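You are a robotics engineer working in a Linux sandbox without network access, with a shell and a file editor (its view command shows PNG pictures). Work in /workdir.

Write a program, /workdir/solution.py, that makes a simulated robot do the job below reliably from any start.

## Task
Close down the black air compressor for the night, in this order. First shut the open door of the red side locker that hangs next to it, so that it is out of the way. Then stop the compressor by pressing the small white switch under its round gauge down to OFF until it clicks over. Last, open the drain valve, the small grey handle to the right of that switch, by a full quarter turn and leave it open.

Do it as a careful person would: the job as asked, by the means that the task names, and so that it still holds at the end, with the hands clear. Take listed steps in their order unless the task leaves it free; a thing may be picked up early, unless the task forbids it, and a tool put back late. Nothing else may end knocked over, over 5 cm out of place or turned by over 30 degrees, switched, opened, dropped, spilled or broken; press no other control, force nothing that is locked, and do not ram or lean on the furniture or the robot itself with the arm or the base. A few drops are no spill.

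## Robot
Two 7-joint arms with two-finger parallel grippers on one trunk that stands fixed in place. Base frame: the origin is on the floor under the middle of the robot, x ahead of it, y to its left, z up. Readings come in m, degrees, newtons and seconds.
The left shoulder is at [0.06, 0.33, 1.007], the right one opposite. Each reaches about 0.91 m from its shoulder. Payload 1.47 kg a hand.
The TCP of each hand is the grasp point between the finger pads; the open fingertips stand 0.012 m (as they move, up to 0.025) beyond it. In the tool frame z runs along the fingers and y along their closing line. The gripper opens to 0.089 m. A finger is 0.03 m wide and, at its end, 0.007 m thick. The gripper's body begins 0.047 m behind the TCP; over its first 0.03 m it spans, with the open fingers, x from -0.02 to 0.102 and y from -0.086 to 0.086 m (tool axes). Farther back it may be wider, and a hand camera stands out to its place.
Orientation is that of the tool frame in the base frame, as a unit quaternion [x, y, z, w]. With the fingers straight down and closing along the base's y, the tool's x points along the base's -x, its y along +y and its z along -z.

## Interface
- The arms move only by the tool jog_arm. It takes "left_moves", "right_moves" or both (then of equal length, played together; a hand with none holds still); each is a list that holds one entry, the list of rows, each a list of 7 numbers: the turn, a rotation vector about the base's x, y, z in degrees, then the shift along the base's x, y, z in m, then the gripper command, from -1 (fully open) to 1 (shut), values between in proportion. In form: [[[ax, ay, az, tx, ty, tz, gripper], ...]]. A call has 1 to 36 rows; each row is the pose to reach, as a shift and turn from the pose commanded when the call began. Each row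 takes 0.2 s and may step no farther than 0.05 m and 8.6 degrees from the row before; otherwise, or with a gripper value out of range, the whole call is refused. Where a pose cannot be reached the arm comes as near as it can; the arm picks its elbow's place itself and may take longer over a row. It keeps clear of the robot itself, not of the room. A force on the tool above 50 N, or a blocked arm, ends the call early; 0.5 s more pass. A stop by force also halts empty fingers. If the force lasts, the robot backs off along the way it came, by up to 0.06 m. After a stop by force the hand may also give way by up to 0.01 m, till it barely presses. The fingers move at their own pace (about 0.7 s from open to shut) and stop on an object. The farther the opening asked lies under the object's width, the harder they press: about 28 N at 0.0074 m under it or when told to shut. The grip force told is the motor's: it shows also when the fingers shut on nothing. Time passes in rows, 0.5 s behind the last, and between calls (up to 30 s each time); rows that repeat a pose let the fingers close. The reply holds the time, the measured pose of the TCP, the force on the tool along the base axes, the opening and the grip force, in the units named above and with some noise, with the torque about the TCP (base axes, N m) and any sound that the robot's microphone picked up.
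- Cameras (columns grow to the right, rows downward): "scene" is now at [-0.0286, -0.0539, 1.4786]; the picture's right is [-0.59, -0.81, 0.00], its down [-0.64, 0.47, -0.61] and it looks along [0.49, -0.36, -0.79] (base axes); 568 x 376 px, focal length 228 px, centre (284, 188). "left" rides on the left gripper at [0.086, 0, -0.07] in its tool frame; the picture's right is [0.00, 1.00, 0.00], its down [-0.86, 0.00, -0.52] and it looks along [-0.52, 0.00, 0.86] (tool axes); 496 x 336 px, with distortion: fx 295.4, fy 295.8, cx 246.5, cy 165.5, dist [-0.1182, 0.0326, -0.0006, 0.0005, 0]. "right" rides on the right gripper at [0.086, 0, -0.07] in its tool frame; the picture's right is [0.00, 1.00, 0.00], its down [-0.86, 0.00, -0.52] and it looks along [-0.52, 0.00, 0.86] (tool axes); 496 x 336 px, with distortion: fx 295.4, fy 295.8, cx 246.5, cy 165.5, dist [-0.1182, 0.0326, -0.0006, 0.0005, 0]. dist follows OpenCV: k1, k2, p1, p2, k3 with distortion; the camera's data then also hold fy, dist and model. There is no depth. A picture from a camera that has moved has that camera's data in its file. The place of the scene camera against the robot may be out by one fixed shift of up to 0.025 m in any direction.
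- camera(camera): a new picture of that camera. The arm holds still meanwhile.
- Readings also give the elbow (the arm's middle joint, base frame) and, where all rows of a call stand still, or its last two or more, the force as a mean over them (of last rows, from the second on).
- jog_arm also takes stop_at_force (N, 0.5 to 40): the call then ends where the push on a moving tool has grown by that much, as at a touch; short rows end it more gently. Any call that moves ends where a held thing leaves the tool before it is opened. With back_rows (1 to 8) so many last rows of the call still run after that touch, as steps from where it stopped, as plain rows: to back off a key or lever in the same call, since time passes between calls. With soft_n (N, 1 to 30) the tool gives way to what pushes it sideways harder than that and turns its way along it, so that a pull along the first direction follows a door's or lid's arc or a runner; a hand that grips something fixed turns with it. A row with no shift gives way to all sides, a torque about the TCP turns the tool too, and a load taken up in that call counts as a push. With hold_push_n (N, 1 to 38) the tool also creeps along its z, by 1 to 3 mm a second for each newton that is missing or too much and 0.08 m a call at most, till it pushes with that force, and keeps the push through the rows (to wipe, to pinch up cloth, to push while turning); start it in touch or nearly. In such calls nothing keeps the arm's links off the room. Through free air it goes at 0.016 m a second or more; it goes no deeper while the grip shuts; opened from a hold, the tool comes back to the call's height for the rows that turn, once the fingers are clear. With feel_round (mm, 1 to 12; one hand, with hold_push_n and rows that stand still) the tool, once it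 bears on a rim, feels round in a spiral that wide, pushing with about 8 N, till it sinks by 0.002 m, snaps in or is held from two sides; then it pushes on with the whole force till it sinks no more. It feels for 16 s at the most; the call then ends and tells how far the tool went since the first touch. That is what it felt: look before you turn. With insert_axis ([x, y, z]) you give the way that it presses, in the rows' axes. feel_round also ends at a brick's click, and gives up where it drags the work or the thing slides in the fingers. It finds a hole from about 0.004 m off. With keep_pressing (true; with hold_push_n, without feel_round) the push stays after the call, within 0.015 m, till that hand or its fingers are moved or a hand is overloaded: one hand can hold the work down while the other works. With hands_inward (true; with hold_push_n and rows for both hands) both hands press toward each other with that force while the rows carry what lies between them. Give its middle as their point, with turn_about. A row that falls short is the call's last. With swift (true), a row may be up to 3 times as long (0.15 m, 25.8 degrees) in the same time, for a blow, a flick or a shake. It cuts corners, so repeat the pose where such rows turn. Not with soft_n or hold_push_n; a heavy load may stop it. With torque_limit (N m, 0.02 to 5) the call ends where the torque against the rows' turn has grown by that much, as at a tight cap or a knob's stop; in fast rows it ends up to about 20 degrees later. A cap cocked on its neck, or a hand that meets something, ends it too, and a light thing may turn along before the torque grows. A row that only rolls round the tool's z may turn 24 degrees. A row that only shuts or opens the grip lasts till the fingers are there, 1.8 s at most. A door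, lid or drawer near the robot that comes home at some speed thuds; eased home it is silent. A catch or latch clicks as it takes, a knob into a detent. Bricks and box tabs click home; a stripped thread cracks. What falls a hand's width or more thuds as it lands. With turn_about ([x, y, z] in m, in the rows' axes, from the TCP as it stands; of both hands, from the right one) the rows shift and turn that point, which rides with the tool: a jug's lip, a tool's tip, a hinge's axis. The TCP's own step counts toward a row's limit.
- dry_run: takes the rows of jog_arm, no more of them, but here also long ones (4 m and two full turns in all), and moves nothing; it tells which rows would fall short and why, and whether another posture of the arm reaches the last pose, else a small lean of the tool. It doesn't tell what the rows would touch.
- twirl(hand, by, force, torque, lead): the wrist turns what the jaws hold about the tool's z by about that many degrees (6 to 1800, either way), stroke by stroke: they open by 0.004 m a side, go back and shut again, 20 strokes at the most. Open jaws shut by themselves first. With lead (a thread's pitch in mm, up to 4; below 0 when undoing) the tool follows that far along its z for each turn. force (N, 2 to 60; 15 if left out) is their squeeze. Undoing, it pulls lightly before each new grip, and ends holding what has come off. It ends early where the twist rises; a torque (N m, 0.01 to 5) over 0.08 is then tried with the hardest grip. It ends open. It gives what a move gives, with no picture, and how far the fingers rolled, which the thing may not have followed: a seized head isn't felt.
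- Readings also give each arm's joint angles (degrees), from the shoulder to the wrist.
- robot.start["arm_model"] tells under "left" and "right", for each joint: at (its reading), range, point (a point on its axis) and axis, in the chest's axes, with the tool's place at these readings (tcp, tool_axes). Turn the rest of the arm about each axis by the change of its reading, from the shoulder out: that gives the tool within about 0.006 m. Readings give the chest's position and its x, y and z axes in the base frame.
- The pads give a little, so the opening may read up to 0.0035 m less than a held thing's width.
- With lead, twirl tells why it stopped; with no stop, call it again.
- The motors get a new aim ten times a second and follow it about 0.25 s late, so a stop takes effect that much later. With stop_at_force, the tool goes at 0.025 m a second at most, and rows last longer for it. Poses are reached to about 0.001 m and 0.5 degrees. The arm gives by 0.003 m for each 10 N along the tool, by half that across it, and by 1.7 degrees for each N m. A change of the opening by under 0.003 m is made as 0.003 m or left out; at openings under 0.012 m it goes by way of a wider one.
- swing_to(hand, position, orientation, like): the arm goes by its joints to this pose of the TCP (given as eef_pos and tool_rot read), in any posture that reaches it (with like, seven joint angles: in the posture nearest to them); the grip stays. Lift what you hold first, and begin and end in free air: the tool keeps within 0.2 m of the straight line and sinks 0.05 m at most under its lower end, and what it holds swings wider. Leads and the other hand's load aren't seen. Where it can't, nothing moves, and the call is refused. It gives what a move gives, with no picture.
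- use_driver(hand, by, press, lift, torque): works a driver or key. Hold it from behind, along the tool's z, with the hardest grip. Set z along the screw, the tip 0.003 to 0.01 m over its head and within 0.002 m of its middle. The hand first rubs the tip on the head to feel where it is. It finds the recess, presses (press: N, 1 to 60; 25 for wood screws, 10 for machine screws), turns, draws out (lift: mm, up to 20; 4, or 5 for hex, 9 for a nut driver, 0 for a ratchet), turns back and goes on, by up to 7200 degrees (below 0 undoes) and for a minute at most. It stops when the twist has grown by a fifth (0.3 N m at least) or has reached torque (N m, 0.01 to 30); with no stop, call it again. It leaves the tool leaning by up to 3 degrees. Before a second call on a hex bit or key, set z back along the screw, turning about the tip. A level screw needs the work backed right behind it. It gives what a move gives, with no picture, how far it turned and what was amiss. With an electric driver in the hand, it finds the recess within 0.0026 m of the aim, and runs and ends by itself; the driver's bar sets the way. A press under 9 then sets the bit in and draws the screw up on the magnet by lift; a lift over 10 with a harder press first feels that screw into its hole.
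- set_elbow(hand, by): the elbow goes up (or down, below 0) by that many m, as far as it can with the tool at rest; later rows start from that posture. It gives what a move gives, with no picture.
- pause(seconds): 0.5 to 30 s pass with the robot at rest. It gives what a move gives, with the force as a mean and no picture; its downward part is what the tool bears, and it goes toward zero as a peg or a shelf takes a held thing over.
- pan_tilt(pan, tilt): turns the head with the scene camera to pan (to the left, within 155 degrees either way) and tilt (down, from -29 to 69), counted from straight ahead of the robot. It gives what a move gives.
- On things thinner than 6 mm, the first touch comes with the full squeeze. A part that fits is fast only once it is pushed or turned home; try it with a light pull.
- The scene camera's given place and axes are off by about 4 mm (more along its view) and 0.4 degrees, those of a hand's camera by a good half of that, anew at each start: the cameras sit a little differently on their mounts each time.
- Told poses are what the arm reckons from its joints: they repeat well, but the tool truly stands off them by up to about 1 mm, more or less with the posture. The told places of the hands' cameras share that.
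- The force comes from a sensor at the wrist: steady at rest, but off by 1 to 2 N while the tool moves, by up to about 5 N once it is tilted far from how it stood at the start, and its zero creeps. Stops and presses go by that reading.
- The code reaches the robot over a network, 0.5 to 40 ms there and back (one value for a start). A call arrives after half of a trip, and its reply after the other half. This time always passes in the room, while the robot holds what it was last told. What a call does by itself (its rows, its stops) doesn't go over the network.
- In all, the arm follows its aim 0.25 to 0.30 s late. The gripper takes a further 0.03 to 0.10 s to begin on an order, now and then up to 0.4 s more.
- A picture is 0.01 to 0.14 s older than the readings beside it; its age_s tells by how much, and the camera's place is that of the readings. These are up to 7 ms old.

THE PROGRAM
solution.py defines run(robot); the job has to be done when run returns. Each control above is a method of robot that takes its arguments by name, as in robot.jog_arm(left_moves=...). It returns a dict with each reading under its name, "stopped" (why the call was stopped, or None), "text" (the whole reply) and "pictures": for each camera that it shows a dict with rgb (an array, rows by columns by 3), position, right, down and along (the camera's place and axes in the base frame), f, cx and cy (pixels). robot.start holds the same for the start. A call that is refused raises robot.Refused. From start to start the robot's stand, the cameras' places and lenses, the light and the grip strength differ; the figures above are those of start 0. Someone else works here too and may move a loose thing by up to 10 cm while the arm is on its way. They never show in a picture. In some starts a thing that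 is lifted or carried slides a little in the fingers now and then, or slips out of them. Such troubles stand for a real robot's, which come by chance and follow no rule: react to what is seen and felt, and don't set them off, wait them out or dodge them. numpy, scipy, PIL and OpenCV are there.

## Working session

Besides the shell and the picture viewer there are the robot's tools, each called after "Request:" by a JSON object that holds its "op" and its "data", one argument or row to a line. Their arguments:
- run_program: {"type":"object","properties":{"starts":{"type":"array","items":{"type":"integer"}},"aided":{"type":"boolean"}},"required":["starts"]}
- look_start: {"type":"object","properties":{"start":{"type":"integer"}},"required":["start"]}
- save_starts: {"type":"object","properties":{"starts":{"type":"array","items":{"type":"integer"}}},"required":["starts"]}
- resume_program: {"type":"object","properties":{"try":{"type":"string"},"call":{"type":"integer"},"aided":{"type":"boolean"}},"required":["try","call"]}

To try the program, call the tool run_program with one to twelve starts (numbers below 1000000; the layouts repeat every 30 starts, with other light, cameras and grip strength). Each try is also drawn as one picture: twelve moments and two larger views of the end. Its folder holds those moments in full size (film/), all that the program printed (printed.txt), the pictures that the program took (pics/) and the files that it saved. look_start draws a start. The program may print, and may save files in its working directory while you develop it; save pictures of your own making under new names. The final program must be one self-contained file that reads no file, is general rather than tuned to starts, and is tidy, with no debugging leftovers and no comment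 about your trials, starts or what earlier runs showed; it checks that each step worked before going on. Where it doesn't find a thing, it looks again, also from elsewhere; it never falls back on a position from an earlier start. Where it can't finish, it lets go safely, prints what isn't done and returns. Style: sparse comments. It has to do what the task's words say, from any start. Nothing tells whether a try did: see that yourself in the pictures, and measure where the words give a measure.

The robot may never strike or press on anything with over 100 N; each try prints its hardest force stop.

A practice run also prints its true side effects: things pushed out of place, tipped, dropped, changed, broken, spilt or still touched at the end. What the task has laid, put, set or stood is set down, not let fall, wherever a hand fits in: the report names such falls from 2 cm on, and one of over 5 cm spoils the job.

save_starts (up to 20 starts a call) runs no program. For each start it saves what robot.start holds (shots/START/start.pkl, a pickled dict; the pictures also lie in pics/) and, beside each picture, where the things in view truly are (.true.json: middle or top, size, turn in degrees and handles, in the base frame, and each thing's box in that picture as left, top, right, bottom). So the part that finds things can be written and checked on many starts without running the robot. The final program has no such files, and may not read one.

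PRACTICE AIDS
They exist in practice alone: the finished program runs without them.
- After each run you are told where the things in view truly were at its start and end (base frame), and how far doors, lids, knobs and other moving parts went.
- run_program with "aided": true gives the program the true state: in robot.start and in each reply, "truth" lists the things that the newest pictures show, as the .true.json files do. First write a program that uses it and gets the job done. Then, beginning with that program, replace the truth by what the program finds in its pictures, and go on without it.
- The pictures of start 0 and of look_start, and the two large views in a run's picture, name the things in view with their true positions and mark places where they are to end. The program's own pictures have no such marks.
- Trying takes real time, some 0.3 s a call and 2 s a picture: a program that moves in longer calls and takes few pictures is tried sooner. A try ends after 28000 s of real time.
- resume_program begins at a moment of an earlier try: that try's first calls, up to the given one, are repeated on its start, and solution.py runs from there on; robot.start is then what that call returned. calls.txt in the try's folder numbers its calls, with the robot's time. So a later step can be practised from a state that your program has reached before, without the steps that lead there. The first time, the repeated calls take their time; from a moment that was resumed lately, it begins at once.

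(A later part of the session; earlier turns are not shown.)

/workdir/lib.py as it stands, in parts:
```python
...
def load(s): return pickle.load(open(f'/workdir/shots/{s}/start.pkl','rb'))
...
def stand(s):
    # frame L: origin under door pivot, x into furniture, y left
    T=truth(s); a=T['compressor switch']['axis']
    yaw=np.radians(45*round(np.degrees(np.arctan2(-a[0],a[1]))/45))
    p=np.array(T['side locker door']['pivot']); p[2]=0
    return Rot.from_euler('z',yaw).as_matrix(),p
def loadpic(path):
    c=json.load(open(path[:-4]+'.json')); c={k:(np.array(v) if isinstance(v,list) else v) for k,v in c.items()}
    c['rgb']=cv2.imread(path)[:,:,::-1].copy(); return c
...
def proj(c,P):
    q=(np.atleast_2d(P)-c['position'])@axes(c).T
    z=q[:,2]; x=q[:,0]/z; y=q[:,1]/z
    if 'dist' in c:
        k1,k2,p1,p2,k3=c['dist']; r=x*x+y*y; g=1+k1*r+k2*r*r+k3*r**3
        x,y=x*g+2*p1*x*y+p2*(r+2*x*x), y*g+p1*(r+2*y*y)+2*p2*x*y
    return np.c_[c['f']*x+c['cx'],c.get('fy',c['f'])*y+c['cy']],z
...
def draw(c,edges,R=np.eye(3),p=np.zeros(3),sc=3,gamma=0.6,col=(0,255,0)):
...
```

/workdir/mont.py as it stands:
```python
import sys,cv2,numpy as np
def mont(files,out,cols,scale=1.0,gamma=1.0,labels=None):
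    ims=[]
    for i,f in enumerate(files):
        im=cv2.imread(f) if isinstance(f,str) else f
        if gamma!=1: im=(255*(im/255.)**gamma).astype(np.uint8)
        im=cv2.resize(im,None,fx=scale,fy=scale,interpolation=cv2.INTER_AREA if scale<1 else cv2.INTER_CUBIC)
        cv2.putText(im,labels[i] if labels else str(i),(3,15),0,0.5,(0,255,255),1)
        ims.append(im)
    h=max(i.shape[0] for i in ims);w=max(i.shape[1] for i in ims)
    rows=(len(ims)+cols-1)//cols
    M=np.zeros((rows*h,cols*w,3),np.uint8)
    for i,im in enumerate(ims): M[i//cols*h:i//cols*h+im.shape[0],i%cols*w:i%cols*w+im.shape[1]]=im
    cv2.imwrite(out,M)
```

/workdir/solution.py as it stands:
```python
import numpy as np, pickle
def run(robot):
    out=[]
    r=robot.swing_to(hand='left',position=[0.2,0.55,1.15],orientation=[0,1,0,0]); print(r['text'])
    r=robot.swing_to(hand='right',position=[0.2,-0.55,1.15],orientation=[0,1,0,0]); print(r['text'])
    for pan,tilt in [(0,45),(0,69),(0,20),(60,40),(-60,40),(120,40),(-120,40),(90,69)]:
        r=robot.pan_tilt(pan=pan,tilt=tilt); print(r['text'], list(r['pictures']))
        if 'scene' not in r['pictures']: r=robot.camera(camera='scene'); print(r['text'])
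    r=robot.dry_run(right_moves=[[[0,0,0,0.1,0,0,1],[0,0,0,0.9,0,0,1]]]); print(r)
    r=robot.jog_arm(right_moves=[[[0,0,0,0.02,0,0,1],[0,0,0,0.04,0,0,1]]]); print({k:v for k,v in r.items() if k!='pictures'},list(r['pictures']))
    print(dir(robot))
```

View /tmp/m0.png

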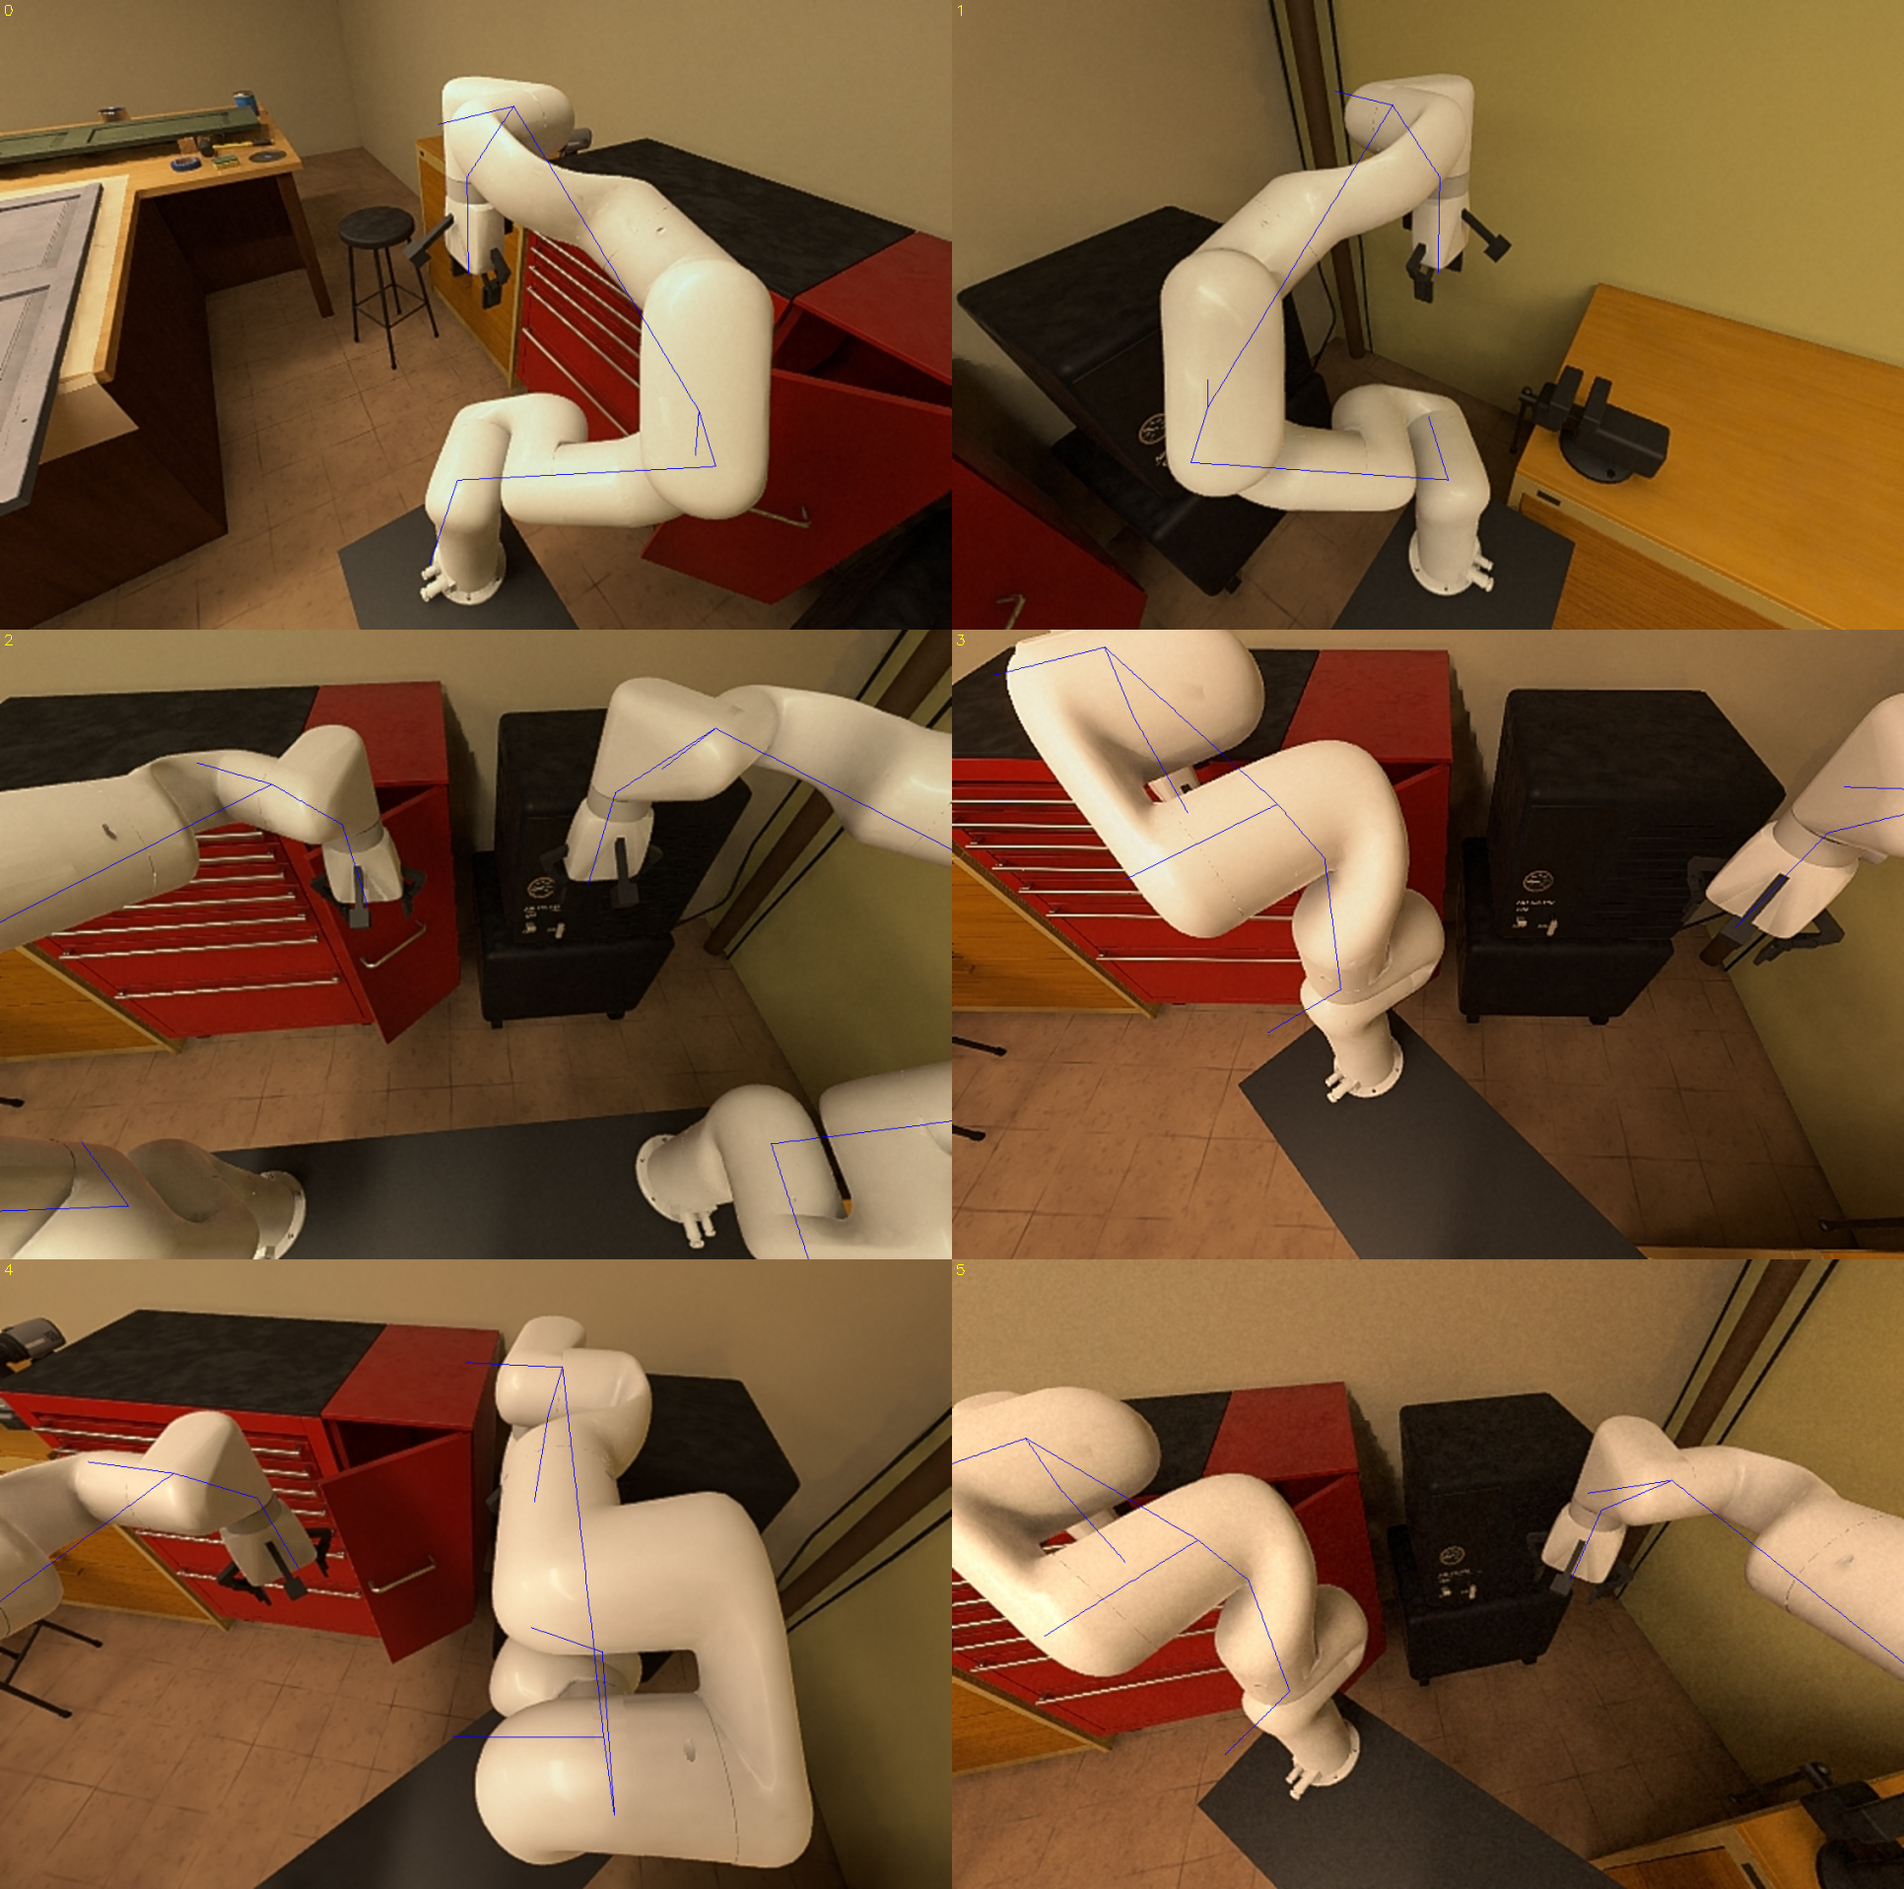

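```bash
cd /workdir; cat > arm.py <<'E'
import numpy as np
from scipy.spatial.transform import Rotation

# Balls that cover an upright arm: link, forward, outward, up (from the shoulder), radius.
LINK_BALLS = np.array([
    [1, 0, 0, 0, .065], [1, 0, -.04, 0, .06],
    [2, 0, -.085, 0, .06], [2, 0, -.085, .07, .055], [2, 0, -.05, .14, .06], [2, 0, 0, .14, .06], [2, 0, 0, .2, .055],
    [3, .02, 0, .25, .055], [3, .052, -.005, .293, .06], [3, .052, .04, .293, .055],
    [4, .052, .085, .293, .055], [4, .015, .085, .35, .05], [4, -.025, .06, .41, .055], [4, -.025, 0, .41, .058],
    [4, -.025, 0, .47, .05],
    [5, -.025, .01, .52, .048], [5, -.025, .045, .575, .042], [5, -.025, .06, .636, .048],
    [6, -.025, -.015, .636, .055], [6, -.1, 0, .615, .052], [6, -.1, 0, .665, .05], [6, -.1, 0, .71, .046]])
# Balls that cover the shut hand, in the tool frame.
HAND_BALLS = np.array([
    [0, 0, -.14, .046], [0, .018, -.105, .043], [0, -.018, -.105, .043], [0, .03, -.075, .033], [0, -.03, -.075, .033],
    [0, .018, -.045, .024], [0, -.018, -.045, .024], [.055, 0, -.11, .022], [.086, 0, -.07, .028],
    [0, 0, -.015, .019], [0, 0, .008, .017]])


class Arm:
    def __init__(self, hand, start):
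        model = start['arm_model'][hand]
        chest, origin = np.array(start['chest axes']).T, np.array(start['chest position'])
        self.hand, self.side = hand, 1 if hand == 'left' else -1
        self.limits = np.array(model['range'])
        self.at = np.array(model['at'])
        self.axis = np.array(model['axis']) @ chest.T
        self.axis /= np.linalg.norm(self.axis, axis=1, keepdims=True)
        self.point = np.array(model['point']) @ chest.T + origin
        self.tcp = chest @ model['tcp'] + origin
        self.tool = Rotation.from_matrix(chest @ np.array(model['tool_axes']).T).as_matrix()
        self.shoulder = self.point[0]
        turn, shift = self.links(np.zeros((1, 7)))
        link = LINK_BALLS[:, 0].astype(int) - 1
        upright = self.shoulder + LINK_BALLS[:, 1:4] * [1, self.side, 1]
        rest = np.einsum('bji,bj->bi', turn[0, link], upright - shift[0, link])
        self.ball_at = np.vstack([rest, self.tcp + HAND_BALLS[:, :3] @ self.tool.T])
        self.ball_link = np.r_[link, [6] * len(HAND_BALLS)]
        self.radius = np.r_[LINK_BALLS[:, 4], HAND_BALLS[:, 3]]

    def links(self, q):
        angle = np.radians(q - self.at)
        turn, shift = np.empty((len(q), 7, 3, 3)), np.empty((len(q), 7, 3))
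        rot, pos = np.eye(3), np.zeros(3)
        for j in range(7):
            step = Rotation.from_rotvec(angle[:, j, None] * self.axis[j]).as_matrix()
            pos = pos + (rot @ (self.point[j] - step @ self.point[j])[..., None])[..., 0]
            rot = rot @ step
            turn[:, j], shift[:, j] = rot, pos
        return turn, shift

    def pose(self, q):
        turn, shift = self.links(np.atleast_2d(q))
        return turn[:, 6] @ self.tcp + shift[:, 6], turn[:, 6] @ self.tool

    def balls(self, q):
        turn, shift = self.links(np.atleast_2d(q))
        return np.einsum('nbij,bj->nbi', turn[:, self.ball_link], self.ball_at) + shift[:, self.ball_link]

    def solve(self, q, pos, rot, steps=40):
        """Postures near q that put the tool at pos, rot, and which of them get there."""
        q = np.array(q, float)
        for _ in range(steps):
            turn, shift = self.links(q)
            tcp = turn[:, 6] @ self.tcp + shift[:, 6]
            twist = Rotation.from_matrix(rot @ (turn[:, 6] @ self.tool).transpose(0, 2, 1)).as_rotvec()
            miss = np.c_[pos - tcp, .3 * twist]
            axis = np.einsum('njab,jb->nja', turn, self.axis)
            point = np.einsum('njab,jb->nja', turn, self.point) + shift
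            jac = np.concatenate([np.cross(axis, tcp[:, None] - point), .3 * axis], 2)
            gram = jac.transpose(0, 2, 1) @ jac + 2e-4 * np.eye(6)
            move = np.degrees(jac @ np.linalg.solve(gram, miss[..., None]))[..., 0]
            move *= 25 / np.maximum(25, np.abs(move).max(1, keepdims=True))
            q = np.clip(q + move, self.limits[:, 0] + 2, self.limits[:, 1] - 2)
        return q, np.linalg.norm(miss, axis=1) < .001
E
cat > t3.py <<'E'
from lib import *
from mont import mont
from arm import *
d=load(1)
ims=[]
for n,ql,qr in [('012',[-134.4,-58.8,32.9,117.0,30.6,113.8,77.7],[-135.5,-59.2,33.0,116.8,30.9,114.4,76.5]),('014',[-134.4,-58.8,32.9,117.0,30.6,113.8,77.7],[-135.5,-59.2,33.0,116.8,30.9,114.4,76.5]),('000',d['left_joint angles'],d['right_joint angles']),(3,0,0),(0,0,0),(15,0,0)]:
    if isinstance(n,str): c=loadpic(f'runs/004_start1/pics/{n}_scene.png');dd=d
    else: dd=load(n);c=dd['pictures']['scene'];ql,qr=dd['left_joint angles'],dd['right_joint angles']
    im=draw(c,[],sc=2,gamma=1)
    for h,q in (('left',ql),('right',qr)):
        a=Arm(h,dd); B=a.balls(np.array(q))[0]
        for b,r in zip(B,a.radius):
            v=b-c['position'];v/=np.linalg.norm(v);e1=np.cross(v,[0,0,1]);e1/=np.linalg.norm(e1);e2=np.cross(v,e1)
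            t=np.linspace(0,6.283,30)[:,None]
            uv,z=proj(c,b+r*(np.cos(t)*e1+np.sin(t)*e2))
            if z.min()>0.03: cv2.polylines(im,[np.round(uv*2+.5).astype(np.int32)],True,(255,0,0),1)
    ims.append(im)
mont(ims,'/tmp/m0.png',2,0.85)
E
python3 t3.py
```

```text
(no output)
```

View /tmp/m0.png

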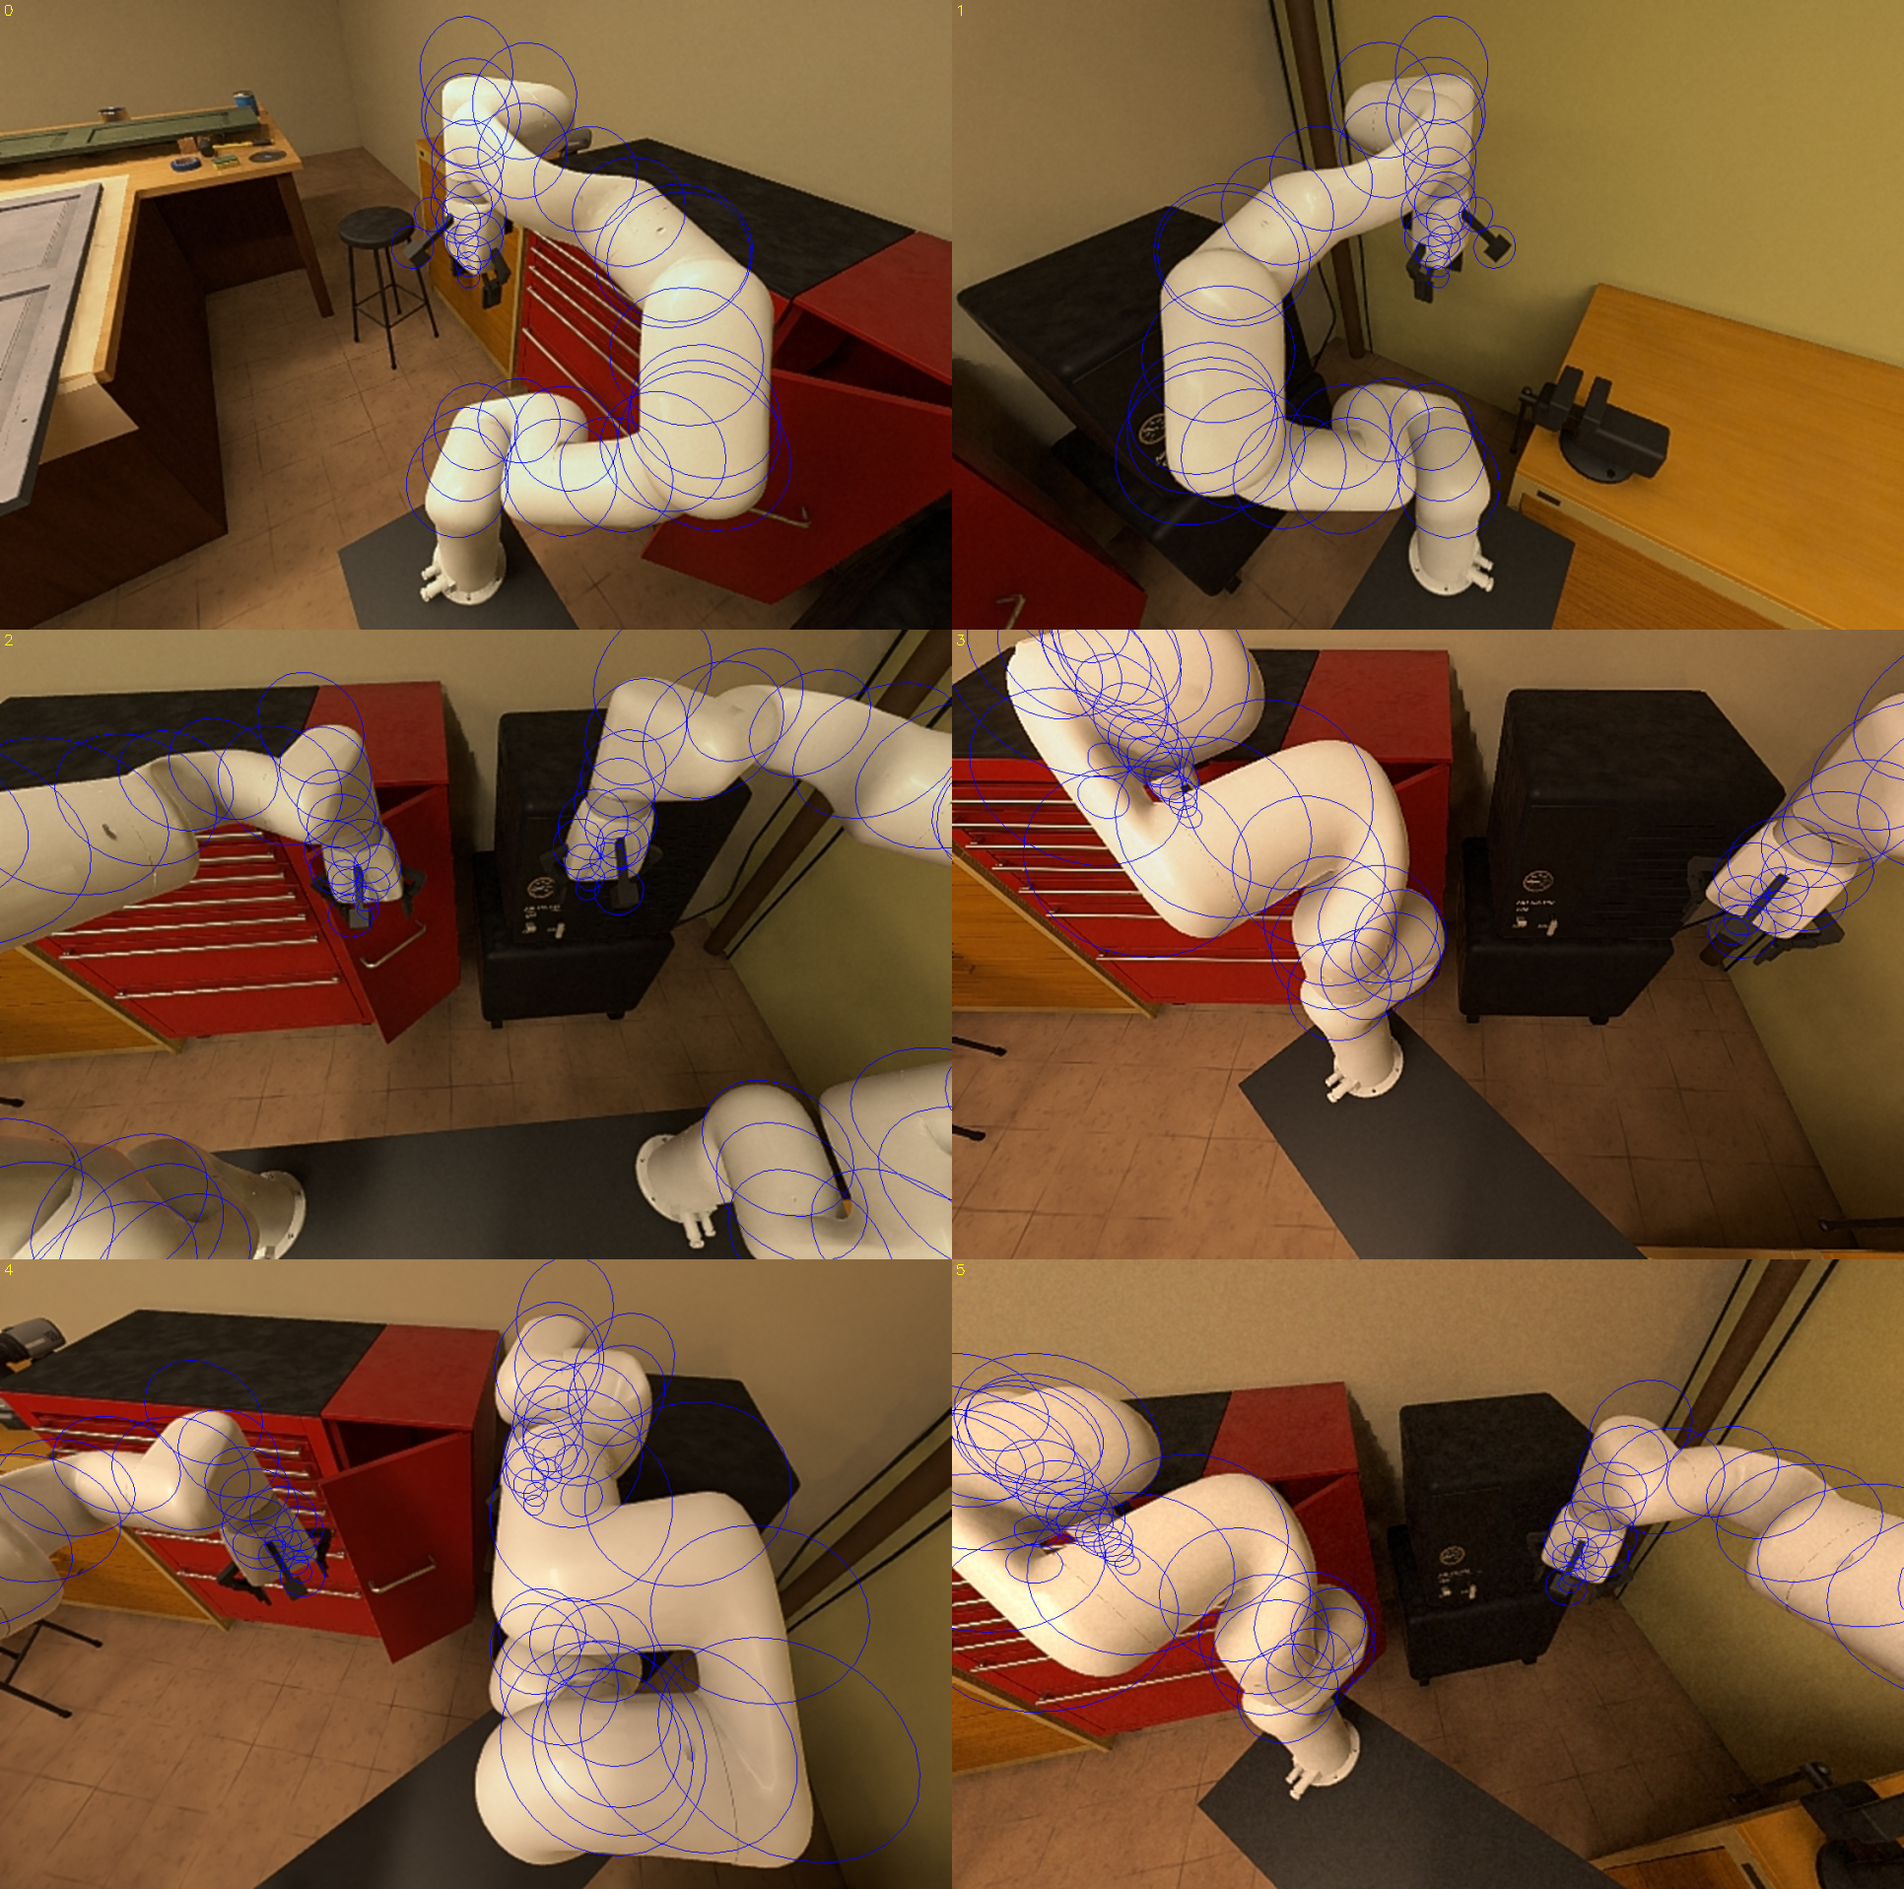

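```bash
cd /workdir; cat > plan.py <<'E'
from arm import *
UP = np.array([0., 0., 1.])


def yawed(angle):
    return Rotation.from_euler('z', angle, degrees=True).as_matrix()


class Frame:
    """An upright frame: x into the furniture, y to its left."""

    def __init__(self, origin, yaw):
        self.origin, self.yaw, self.rot = np.array(origin, float), yaw, yawed(yaw)

    def out(self, points):
        return np.asarray(points) @ self.rot.T + self.origin

    def into(self, points):
        return (np.asarray(points) - self.origin) @ self.rot

    def turned(self, angle):
        return Frame(self.origin, self.yaw + angle)


BASE = Frame([0, 0, 0], 0)
ROBOT_BOXES = [(BASE, (-.14, -.46, .66), (.17, .46, .745)), (BASE, (-.14, -.04, 0), (-.04, .04, 1.45)),
               (BASE, (-.15, -.09, 1.38), (.02, .09, 1.6)), (BASE, (-.15, -.15, 0), (.15, .15, .7)),
               (BASE, (0, .27, .74), (.12, .39, .95)), (BASE, (0, -.39, .74), (.12, -.27, .95))]


def gaps(balls, radius, boxes):
    gap = np.full(balls.shape[:2], 1.)
    for frame, low, high in boxes:
        local = frame.into(balls)
        over = np.maximum(low - local, local - high)
        gap = np.minimum(gap, np.linalg.norm(np.maximum(over, 0), axis=2) + np.minimum(over.max(2), 0) - radius)
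    return gap


def ball_gaps(a, ra, b, rb):
    return (np.linalg.norm(a[:, :, None] - b[:, None], axis=3) - ra[:, None] - rb).min((1, 2))


def clearance(arm, q, boxes, other, other_q, touching=False):
    balls = arm.balls(q)
    moving, far, near = arm.ball_link >= 2, arm.ball_link >= 4, arm.ball_link <= 1
    gap = gaps(balls, arm.radius, boxes)
    gap = (gap[:, :-2] if touching else gap).min(1)
    own = np.minimum(gaps(balls[:, moving], arm.radius[moving], ROBOT_BOXES).min(1),
                     ball_gaps(balls[:, far], arm.radius[far], balls[:, near], arm.radius[near]))
    hand, forearm = arm.ball_link == 6, arm.ball_link == 3
    own = np.minimum(own, ball_gaps(balls[:, hand], arm.radius[hand], balls[:, forearm], arm.radius[forearm]))
    own = np.minimum(own, ball_gaps(balls, arm.radius, other.balls(other_q), other.radius))
    return np.minimum(gap, own + .01)


def pointing(yaw, pitch, camera_up):
    """Tool axes for fingers that point along yaw and down by pitch, with the camera above or below them."""
    z = yawed(yaw) @ [np.cos(np.radians(pitch)), 0, -np.sin(np.radians(pitch))]
    y = yawed(yaw) @ [0, -1 if camera_up else 1, 0]
    return np.c_[np.cross(y, z), y, z]


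def room(L, door):
    return [(L, (0, -.015, .3), (.5, .33, 1.08)), (L, (-.045, .31, 0), (.5, 1.4, 1.08)),
            (L, (-.012, -.62, .5), (.5, -.14, 1.04)), (L, (-.055, -.66, 0), (.5, -.09, .58)),
            (L, (.45, -3, 0), (1, 3, 3)), (L, (-3, -2, 0), (1, -1.1, 3)), (L, (-3, -2, 0), (-.64, -.47, 1.0)),
            (L.turned(door), (0, 0, .33), (.016, .305, 1.07)), (L.turned(door), (-.045, .11, .755), (0, .29, .775))]
E
cat > t4.py <<'E'
from lib import load,stand
from plan import *
import time,itertools
rng=np.random.default_rng(0)
PARK=np.array([-70,-20,0,80,0,80,0.])
for s in (1,2,0,3):
    d=load(s);R,p=stand(s);L=Frame(p,np.degrees(np.arctan2(R[1,0],R[0,0])))
    A={h:Arm(h,d) for h in ('left','right')}
    print('== start',s,A['left'].pose(PARK)[0])
    for job in ('door','panel'):
      t0=time.time();res=[]
      for h in A:
        a=A[h];o=A['right' if h=='left' else 'left']
        if job=='door': cands=[(y,pt,u,z) for y in (-10,20,50) for pt in (15,35,55) for u in (0,1) for z in (.9,1.02)]
        else: cands=[(y,pt,u,0) for y in (-25,0,25) for pt in (10,20,30,45) for u in (0,1)]
        for y,pt,u,z in cands:
            rot=pointing(L.yaw+y,pt,u)
            if job=='door': way=[(L.turned(an).out([-off,.24,z])-rot@[0,0,.025],room(L,an)) for an,off in ((40,.06),(40,0.01),(20,0.01),(0,0.01),(0,.08))]
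            else: way=[(L.out(P)-rot@[0,0,.025],room(L,0)) for P in ((-.14,-.2,.69),(-.14,-.29,.69),(-.03,-.203,.68),(-.03,-.203,.63),(-.03,-.26,.63),(-.03,-.31,.64))]
            n=24
            q=rng.uniform([-90,-40,-60,30,-150,-60,-170],[90,80,60,150,150,120,170],(n,7))
            ok=np.ones(n,bool);gap=np.ones(n);lim=np.full(n,99.);q0=None
            for i,(P,bx) in enumerate(way):
                q,k=a.solve(q,P,rot,40 if i==0 else 6);ok&=k
                if q0 is None:q0=q
                gap=np.minimum(gap,clearance(a,q,bx,o,PARK,True));lim=np.minimum(lim,np.minimum(q-a.limits[:,0],a.limits[:,1]-q).min(1))
            sc=np.where(ok,np.minimum(gap,.04)*1000+np.minimum(lim,25)-0.03*np.abs(q0[:,[2,4]]).sum(1),-99);b=sc.argmax()
            if ok[b]:res.append((round(sc[b],1),h,y,pt,u,z,round(gap[b],3),round(lim[b]),q0[b].round().astype(int).tolist()))
      res.sort(reverse=True);print(job,time.time()-t0)
      for r in res[:14]:print('  ',*r)
E
python3 t4.py
```

```text
== start 1 [[0.2053395  0.72815377 1.39863833]]
door 2.1368608474731445
   62.5 right 20 15 1 0.9 0.043 26 [92, 47, -31, 119, 54, -46, -1]
   62.0 left 20 15 0 1.02 0.043 37 [54, -13, -7, 144, -94, 65, -51]
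   61.9 left 20 15 1 1.02 0.043 37 [35, -13, 11, 144, -92, 61, 129]
   61.9 left 20 15 0 0.9 0.043 36 [49, 5, -1, 145, -102, 66, -30]
   61.3 right 20 15 1 1.02 0.043 42 [50, 8, 4, 119, -118, 38, 133]
   61.2 right 20 15 0 1.02 0.043 57 [45, 9, 9, 119, -118, 39, -47]
   60.5 right 20 15 0 0.9 0.043 48 [78, 24, -24, 120, -127, 41, -24]
   60.5 left 20 15 1 0.9 0.043 26 [2, 8, 46, 145, -104, 71, 149]
   56.6 left 20 35 1 1.02 0.034 43 [41, -17, -1, 138, -69, 49, 104]
   56.5 right 20 35 1 1.02 0.034 59 [50, 8, 0, 114, -74, 25, 91]
   56.4 left 20 35 0 1.02 0.034 37 [-38, -52, 69, 144, 9, 22, -130]
   56.3 right 20 35 0 1.02 0.034 49 [59, 8, -10, 114, -73, 24, -90]
   55.9 left 20 35 0 0.9 0.034 39 [31, -3, 7, 142, -86, 44, -53]
   55.7 right 20 35 0 0.9 0.034 61 [48, 19, 2, 114, -100, 25, -61]
panel 1.6006944179534912
   62.8 right 0 45 0 0 0.043 35 [71, 66, -55, 140, -17, -47, -109]
   61.5 right -25 20 0 0 0.046 42 [36, 44, 0, 127, -116, 66, -8]
   61.5 right -25 10 0 0 0.045 46 [44, 52, -5, 124, -113, 75, -3]
   61.4 right -25 30 0 0 0.041 42 [33, 39, -3, 127, -116, 52, -14]
   60.7 right 0 30 0 0 0.055 22 [70, 74, -41, 139, 16, -59, -124]
   60.0 right 25 10 0 0 0.045 26 [-23, 52, 19, 137, 149, 78, -17]
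   58.8 right 25 20 1 0 0.043 21 [-31, 78, 30, 133, -28, -74, -42]
   58.7 right 25 30 0 0 0.041 20 [-25, 65, 27, 138, -17, -67, 146]
   56.7 right 25 20 0 0 0.046 22 [-40, 52, 36, 136, 153, 56, -28]
   56.5 right -25 20 1 0 0.044 20 [67, 74, -22, 115, 79, -50, 12]
   55.0 right 0 10 0 0 0.052 23 [-91, -75, 135, 132, -133, 51, 42]
   54.0 right 25 45 0 0 0.031 38 [-43, 68, 56, 139, 20, -50, 108]
   52.8 right -25 45 0 0 0.031 48 [28, 34, -5, 125, -109, 32, -27]
   51.8 right 25 10 1 0 0.045 14 [-31, 87, 28, 125, -40, -81, -41]
== start 2 [[0.20541125 0.72828968 1.39842767]]
door 2.1237401962280273
   62.0 left 20 15 1 1.02 0.043 42 [44, -6, -3, 137, -98, 59, 129]
   61.9 left 20 15 1 0.9 0.043 37 [72, 40, -22, 127, 82, -58, -13]
   61.8 left 20 15 0 1.02 0.043 44 [48, -6, -7, 137, -98, 59, -51]
   61.8 left 20 15 0 0.9 0.043 43 [41, 11, 1, 138, -107, 63, -31]
   61.2 right 20 15 1 1.02 0.043 40 [55, 14, -6, 112, -121, 32, 135]
   61.0 right 20 15 0 0.9 0.043 42 [51, 26, 0, 114, -133, 43, -29]
   60.8 right 20 15 1 0.9 0.043 26 [46, 26, 6, 114, -134, 45, 149]
   60.7 right 20 15 0 1.02 0.043 51 [70, 15, -23, 111, -120, 29, -43]
   56.6 left 20 35 0 1.02 0.034 50 [36, -9, -2, 131, -71, 45, -78]
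   56.5 left 20 35 1 1.02 0.034 50 [31, -9, 3, 131, -70, 44, 102]
   55.9 left 20 35 0 0.9 0.034 47 [40, 4, -7, 134, -88, 41, -54]
   55.5 right 20 35 0 0.9 0.034 38 [39, 25, 8, 107, -101, 23, -65]
   41.4 left 20 55 1 1.02 0.018 60 [32, -6, -2, 121, -37, 47, 71]
   41.1 left 20 55 0 1.02 0.018 37 [42, -6, -11, 121, -38, 48, -108]
panel 1.6401748657226562
   63.6 right 0 30 0 0 0.055 27 [49, 65, -27, 129, 18, -59, -148]
   61.4 right -25 30 0 0 0.041 45 [32, 43, -6, 118, -116, 47, -18]
   61.3 right -25 20 0 0 0.046 44 [35, 48, -4, 118, -117, 60, -12]
   61.0 right -25 10 0 0 0.045 37 [24, 55, 10, 117, -124, 82, -12]
   60.0 right 25 20 1 0 0.044 21 [-14, 71, 16, 123, -25, -74, -20]
   59.9 right 25 10 0 0 0.045 26 [-24, 55, 22, 128, 149, 71, -16]
   58.3 right 0 20 1 0 0.05 20 [60, 80, -35, 125, 28, -64, 44]
   57.4 right 0 45 0 0 0.043 19 [0, 52, 26, 127, 34, -50, 153]
   54.0 right -25 20 1 0 0.044 19 [-8, 58, 38, 122, -136, 87, 152]
   53.7 right 25 30 0 0 0.041 15 [30, 66, -28, 124, -19, -74, -155]
   53.6 right 25 45 0 0 0.031 25 [45, 66, -49, 123, -38, -61, -128]
   53.2 right -25 45 0 0 0.031 29 [3, 65, 38, 105, 65, -65, 141]
   53.1 right 25 20 0 0 0.046 18 [-10, 45, 13, 129, 157, 60, -6]
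   53.0 right 0 30 1 0 0.029 25 [14, 61, 9, 126, 22, -69, -6]
== start 0 [[0.20504422 0.72834651 1.39871559]]
door 2.0297060012817383
   62.1 right 20 15 1 0.9 0.043 29 [68, 31, -17, 146, 79, -66, -2]
   62.1 right 20 15 0 1.02 0.043 27 [41, -23, -2, 154, -95, 62, -52]
   62.0 right 20 15 1 1.02 0.043 26 [64, 8, -13, 143, 86, -69, -30]
   61.8 right 20 15 0 0.9 0.043 26 [42, -2, -1, 155, -105, 65, -28]
   61.1 left 20 15 0 1.02 0.043 52 [73, 19, -16, 107, -113, 33, -48]
   61.0 left 20 15 1 1.02 0.043 48 [44, 18, 17, 108, -116, 40, 127]
   60.2 left 20 15 1 0.9 0.04 23 [99, 56, -38, 105, 59, -36, -3]
   60.2 left 20 15 0 0.9 0.043 47 [93, 37, -39, 106, -121, 29, -22]
   57.0 right 20 35 1 1.02 0.034 28 [-32, -51, 57, 153, 0, 20, 52]
   57.0 right 20 35 0 1.02 0.034 28 [-32, -50, 56, 153, -3, 20, -125]
   55.5 left 20 35 0 0.9 0.034 39 [46, 28, 11, 102, -96, 28, -69]
   55.3 right 20 35 0 0.9 0.034 29 [53, -13, -23, 152, -92, 46, -52]
   41.5 right 20 55 1 1.02 0.018 43 [22, -24, 2, 138, -35, 47, 69]
   41.5 right 20 55 0 1.02 0.018 43 [23, -24, 1, 138, -36, 47, -111]
panel 1.4913756847381592
   11.3 right -25 45 0 0 0.004 12 [10, 16, -24, 165, -126, 40, 5]
   1.8 right 25 45 0 0 -0.004 11 [-37, 13, -13, 170, 149, 49, 1]
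   -0.3 right 25 30 0 0 -0.008 12 [-107, 34, 24, 169, 130, 60, -28]
   -0.5 right 25 45 1 0 -0.004 10 [-118, 26, 51, 167, 152, 35, 151]
   -0.9 right -25 45 1 0 -0.004 5 [71, 70, -54, 175, -11, -36, 115]
   -4.3 right -25 30 0 0 -0.012 11 [20, 29, -14, 163, -112, 57, 16]
   -5.9 right -25 20 0 0 -0.023 21 [76, 62, -44, 158, -87, 25, 24]
   -15.1 right -25 20 1 0 -0.023 11 [23, 40, -8, 159, -102, 68, -159]
   -19.9 right 25 20 0 0 -0.034 18 [-137, 56, 29, 163, 110, 49, -42]
   -31.8 right -25 10 0 0 -0.052 24 [65, 61, -29, 153, -78, 45, 22]
   -33.0 right 25 10 0 0 -0.052 22 [-95, 57, -1, 159, 107, 91, -34]
   -38.8 right 0 30 0 0 -0.041 7 [44, 43, -30, 171, -140, 62, 41]
   -44.8 right 25 10 1 0 -0.052 11 [-106, 57, 5, 158, 104, 83, 144]
   -47.7 right 0 20 1 0 -0.057 13 [41, 54, -16, 167, -122, 74, -136]
== start 3 [[0.20473019 0.72812124 1.3984792 ]]
door 1.9473061561584473
   48.2 left 20 35 1 1.02 0.034 20 [-20, -58, 25, 161, 146, -52, -100]
   46.7 left 20 35 0 1.02 0.034 18 [-9, -55, 22, 163, 139, -57, 91]
   38.2 left 20 55 0 1.02 0.018 30 [-1, -46, -2, 148, 144, -65, 74]
   32.3 left 20 55 1 1.02 0.018 20 [-22, -46, 6, 146, 155, -58, -123]
   31.5 left 50 15 0 1.02 0.016 23 [117, 31, -98, 156, 137, -66, 137]
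   29.3 left 50 15 1 0.9 0.016 17 [28, 26, 3, 160, 124, -72, 6]
   28.6 left 20 55 0 0.9 0.018 16 [-23, -42, 15, 165, 151, -39, 76]
   24.1 left 50 35 0 1.02 0.007 20 [48, -63, -18, 160, -57, 122, -52]
   24.0 left 50 15 1 1.02 0.016 10 [29, -47, 2, 167, -56, 110, 131]
   23.8 left 50 35 1 1.02 0.007 19 [43, -62, -15, 160, -56, 118, 125]
   22.0 left 50 15 0 0.9 0.016 15 [-95, -45, 127, 155, 148, -49, 153]
   21.5 left 50 55 0 1.02 -0.002 26 [10, -64, -8, 155, -42, 96, -80]
   21.4 left 50 55 1 1.02 -0.002 26 [15, -65, -11, 155, -44, 99, 103]
   20.7 left -10 35 0 1.02 0.009 16 [4, -84, -5, 165, 138, -56, 46]
panel 1.5051720142364502
   62.9 left 25 30 0 0 0.041 38 [81, 62, -50, 124, -20, 34, -50]
   62.8 left 25 20 0 0 0.046 45 [36, 49, -2, 114, -70, 73, -17]
   62.8 left 25 10 0 0 0.045 36 [36, 57, 1, 108, -72, 85, -14]
   62.5 left -25 30 0 0 0.041 24 [86, 81, -45, 152, 22, -45, -101]
   62.0 left 0 45 0 0 0.043 45 [19, 28, -1, 136, -100, 40, -22]
   61.9 left 0 20 0 0 0.06 48 [41, 43, -7, 133, -98, 64, -5]
   61.9 left 0 10 0 0 0.052 48 [49, 51, -11, 128, -92, 71, -1]
   61.8 left 0 30 0 0 0.055 46 [24, 35, 4, 135, -103, 60, -11]
   61.6 left 25 10 1 0 0.045 24 [82, 75, -45, 112, -27, 53, 142]
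   60.7 left -25 20 0 0 0.046 26 [39, 40, -11, 146, -133, 68, 9]
   60.4 left 0 20 1 0 0.05 24 [68, 74, -22, 116, 103, -47, 4]
   60.1 left 25 20 1 0 0.044 32 [-101, -66, 135, 118, -30, 45, 141]
   56.5 left -25 20 1 0 0.044 22 [90, 67, -49, 140, -128, 33, -140]
   54.2 left 25 45 0 0 0.031 56 [25, 34, -2, 125, -67, 49, -29]
```

```bash
cd /workdir; cat > bot.py <<'E'
from plan import *
TIP = .025


class Failed(Exception):
    pass


def between(a, b, step):
    return np.linspace(a, b, int(np.abs(b - a).max() / step) + 2)


class Body:
    def __init__(self, robot):
        self.robot, self.now = robot, robot.start
        self.arms = {hand: Arm(hand, robot.start) for hand in ('left', 'right')}
        self.rng = np.random.default_rng(0)

    def call(self, name, **args):
        self.now = getattr(self.robot, name)(**args)
        return self.now

    def joints(self, hand):
        return np.array(self.now[f'{hand}_joint angles'])

    def pose(self, hand):
        return np.array(self.now[f'{hand}_eef_pos']), Rotation.from_quat(self.now[f'{hand}_tool_rot']).as_matrix()

    def look(self, camera):
        return self.call('camera', camera=camera)['pictures'][camera]

    def clearance(self, hand, q, boxes, touching=False):
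        other = 'left' if hand == 'right' else 'right'
        return clearance(self.arms[hand], q, boxes, self.arms[other], self.joints(other), touching)

    def jog(self, hand, places, step=.02, **options):
        pos = self.pose(hand)[0]
        rows, last = [], pos
        for place in places:
            count = max(1, int(np.ceil(np.linalg.norm(place - last) / step)))
            rows += [[0, 0, 0, *(p - pos).tolist(), 1] for p in np.linspace(last, place, count + 1)[1:]]
            last = place
        return self.call('jog_arm', **{f'{hand}_moves': [rows]}, **options)

    def route(self, hand, goal, boxes):
        start, arm = self.joints(hand), self.arms[hand]
        ends = self.clearance(hand, np.array([start, goal]), boxes)

        def free(stops):
            q = np.vstack([between(a, b, 3) for a, b in zip(stops, stops[1:])])
            need = np.minimum(ends[0] + .0005 * np.abs(q - start).max(1), ends[1] + .0005 * np.abs(q - goal).max(1))
            need = np.minimum(need - .008, .04)
            return all((self.clearance(hand, q[k], boxes) > need[k]).all() for k in (np.s_[::5], np.s_[:]))

        if free([start, goal]):
            return [goal]
        for spread in (20, 40, 70):
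            via = start + self.rng.uniform(0, 1, (400, 1)) * (goal - start) + self.rng.normal(0, spread, (400, 7))
            via = np.clip(via, arm.limits[:, 0] + 8, arm.limits[:, 1] - 8)
            via = via[self.clearance(hand, via, boxes) > .04]
            length = np.linalg.norm(via - start, axis=1) + np.linalg.norm(via - goal, axis=1)
            for q in via[np.argsort(length)]:
                if free([start, q, goal]):
                    return [q, goal]
        return None

    def swing(self, hand, goal):
        arm, start = self.arms[hand], self.joints(hand)
        pos, rot = arm.pose(np.linspace(start, goal, 21))
        bulge = np.linalg.norm(pos - np.linspace(pos[0], pos[-1], 21), axis=1).max()
        if bulge > .1 or pos[:, 2].min() < min(pos[0, 2], pos[-1, 2]) - .03:
            self.swing(hand, (start + goal) / 2)
            return self.swing(hand, goal)
        reply = self.call('swing_to', hand=hand, position=pos[-1].tolist(),
                          orientation=Rotation.from_matrix(rot[-1]).as_quat().tolist(), like=goal.tolist())
        print('swing',hand,goal.round(),(self.joints(hand)-goal).round(1),reply['stopped'],reply['time'])
        if reply['stopped']:
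            raise Failed(f'the {hand} arm was stopped on its way: {reply["stopped"]}')
E
cat > mk.py <<'E'
import sys,re
out=[]
for f in sys.argv[1:]:
    out.append(re.sub(r'^from (arm|plan|bot|see) import \*\n','',open(f).read(),flags=re.M))
open('solution.py','w').write('\n\n'.join(out))
E
cat > x1.py <<'E'
from bot import *
def brief(b,h,tag,L):
    n=b.now;p,r=b.pose(h)
    print(tag,'t',n['time'],'tip',L.into(p+r[:,2]*TIP).round(4),'F',(np.array(n[h+'_force'])@L.rot).round(1),'q',n[h+'_joint angles'],n['stopped'],[ (k,v) for k,v in n.items() if 'sound' in k or 'hear' in k], [l for l in n['text'].split('\n') if not l.startswith(('left','right','time','chest','head','truth'))])
def best(b,h,rot,way,n=40):
    a=b.arms[h]
    q=b.rng.uniform([-90,-40,-60,30,-150,-60,-170],[90,80,60,150,150,120,170],(n,7))
    ok=np.ones(n,bool);gap=np.ones(n);lim=np.full(n,99.);q0=None
    for i,(P,bx) in enumerate(way):
        q,k=a.solve(q,P,rot,40 if i==0 else 6);ok&=k
        if q0 is None:q0=q
        gap=np.minimum(gap,b.clearance(h,q,bx,True));lim=np.minimum(lim,np.minimum(q-a.limits[:,0],a.limits[:,1]-q).min(1))
    sc=np.where(ok,np.minimum(gap,.04)*1000+np.minimum(lim,35)-0.03*np.abs(q0-b.joints(h)).sum(1),-99);k=sc.argmax()
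    print('best',q0[k].round(),gap[k],lim[k])
    return q0[k]
def go(b,h,q,bx):
    r=b.route(h,q,bx); print('route',r)
    for k in r:b.swing(h,k)
def run(robot):
    b=Body(robot)
    T={t['name']:t for t in robot.start['truth']}
    a=T['compressor switch']['axis'];L=Frame(T['side locker door']['pivot'][:2]+[0],45*round(np.degrees(np.arctan2(-a[0],a[1]))/45))
    rows=[[0,0,0,0,0,z,1] for z in (0,.03,.06,.09,.12)]
    b.call('jog_arm',left_moves=[rows],right_moves=[rows])
    h='left';rot=pointing(L.yaw+20,20,0)
    way=[(L.turned(an).out([-off,.24,.95])-rot@[0,0,TIP],room(L,an)) for an,off in ((40,.06),(40,0.01),(20,0.01),(0,0.01),(0,.08))]
    go(b,h,best(b,h,rot,way),room(L,40));b.look(h);b.look('scene');brief(b,h,'pre',L)
    for an in (42,40,38,35,30,20,10,6,4,2,1,0,-1,-2,-3):
        r=b.jog(h,[L.turned(an).out([-.006,.24,.95])-rot@[0,0,TIP]],stop_at_force=10);brief(b,h,f'door {an}',L)
        if r['stopped']:break
    b.look(h)
    b.jog(h,[L.out([-.2,.24,.95])]);brief(b,h,'back',L);b.look(h);b.look('scene')
    print([t for t in b.now['truth']])
    h='right';rot=pointing(L.yaw,25,0)
    way=[(L.out(P)-rot@[0,0,TIP],room(L,0)) for P in ((-.14,-.2,.69),(-.14,-.29,.69),(-.03,-.203,.68),(-.03,-.203,.63),(-.03,-.26,.63),(-.03,-.31,.64))]
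    go(b,h,best(b,h,rot,way),room(L,0));b.look(h);b.look('scene');brief(b,h,'pre',L)
    for P in [(-.12,-.2,.69),(-.12,-.29,.69),(-.07,-.33,.69),(-.07,-.24,.69),(-.07,-.16,.69),(-.07,-.16,.74),(-.07,-.24,.74),(-.07,-.33,.74),(-.05,-.24,.71)]:
        b.jog(h,[L.out(P)-rot@[0,0,TIP]]);b.look(h);brief(b,h,'look',L)
    b.jog(h,[L.out((0.0,-.24,.71))-rot@[0,0,TIP]],stop_at_force=3,step=.002);brief(b,h,'touch',L);b.look(h)
    b.jog(h,[L.out((-.06,-.24,.71))-rot@[0,0,TIP]]);brief(b,h,'off',L)
E
python3 mk.py arm.py plan.py bot.py x1.py
```

```text
(no output)
```

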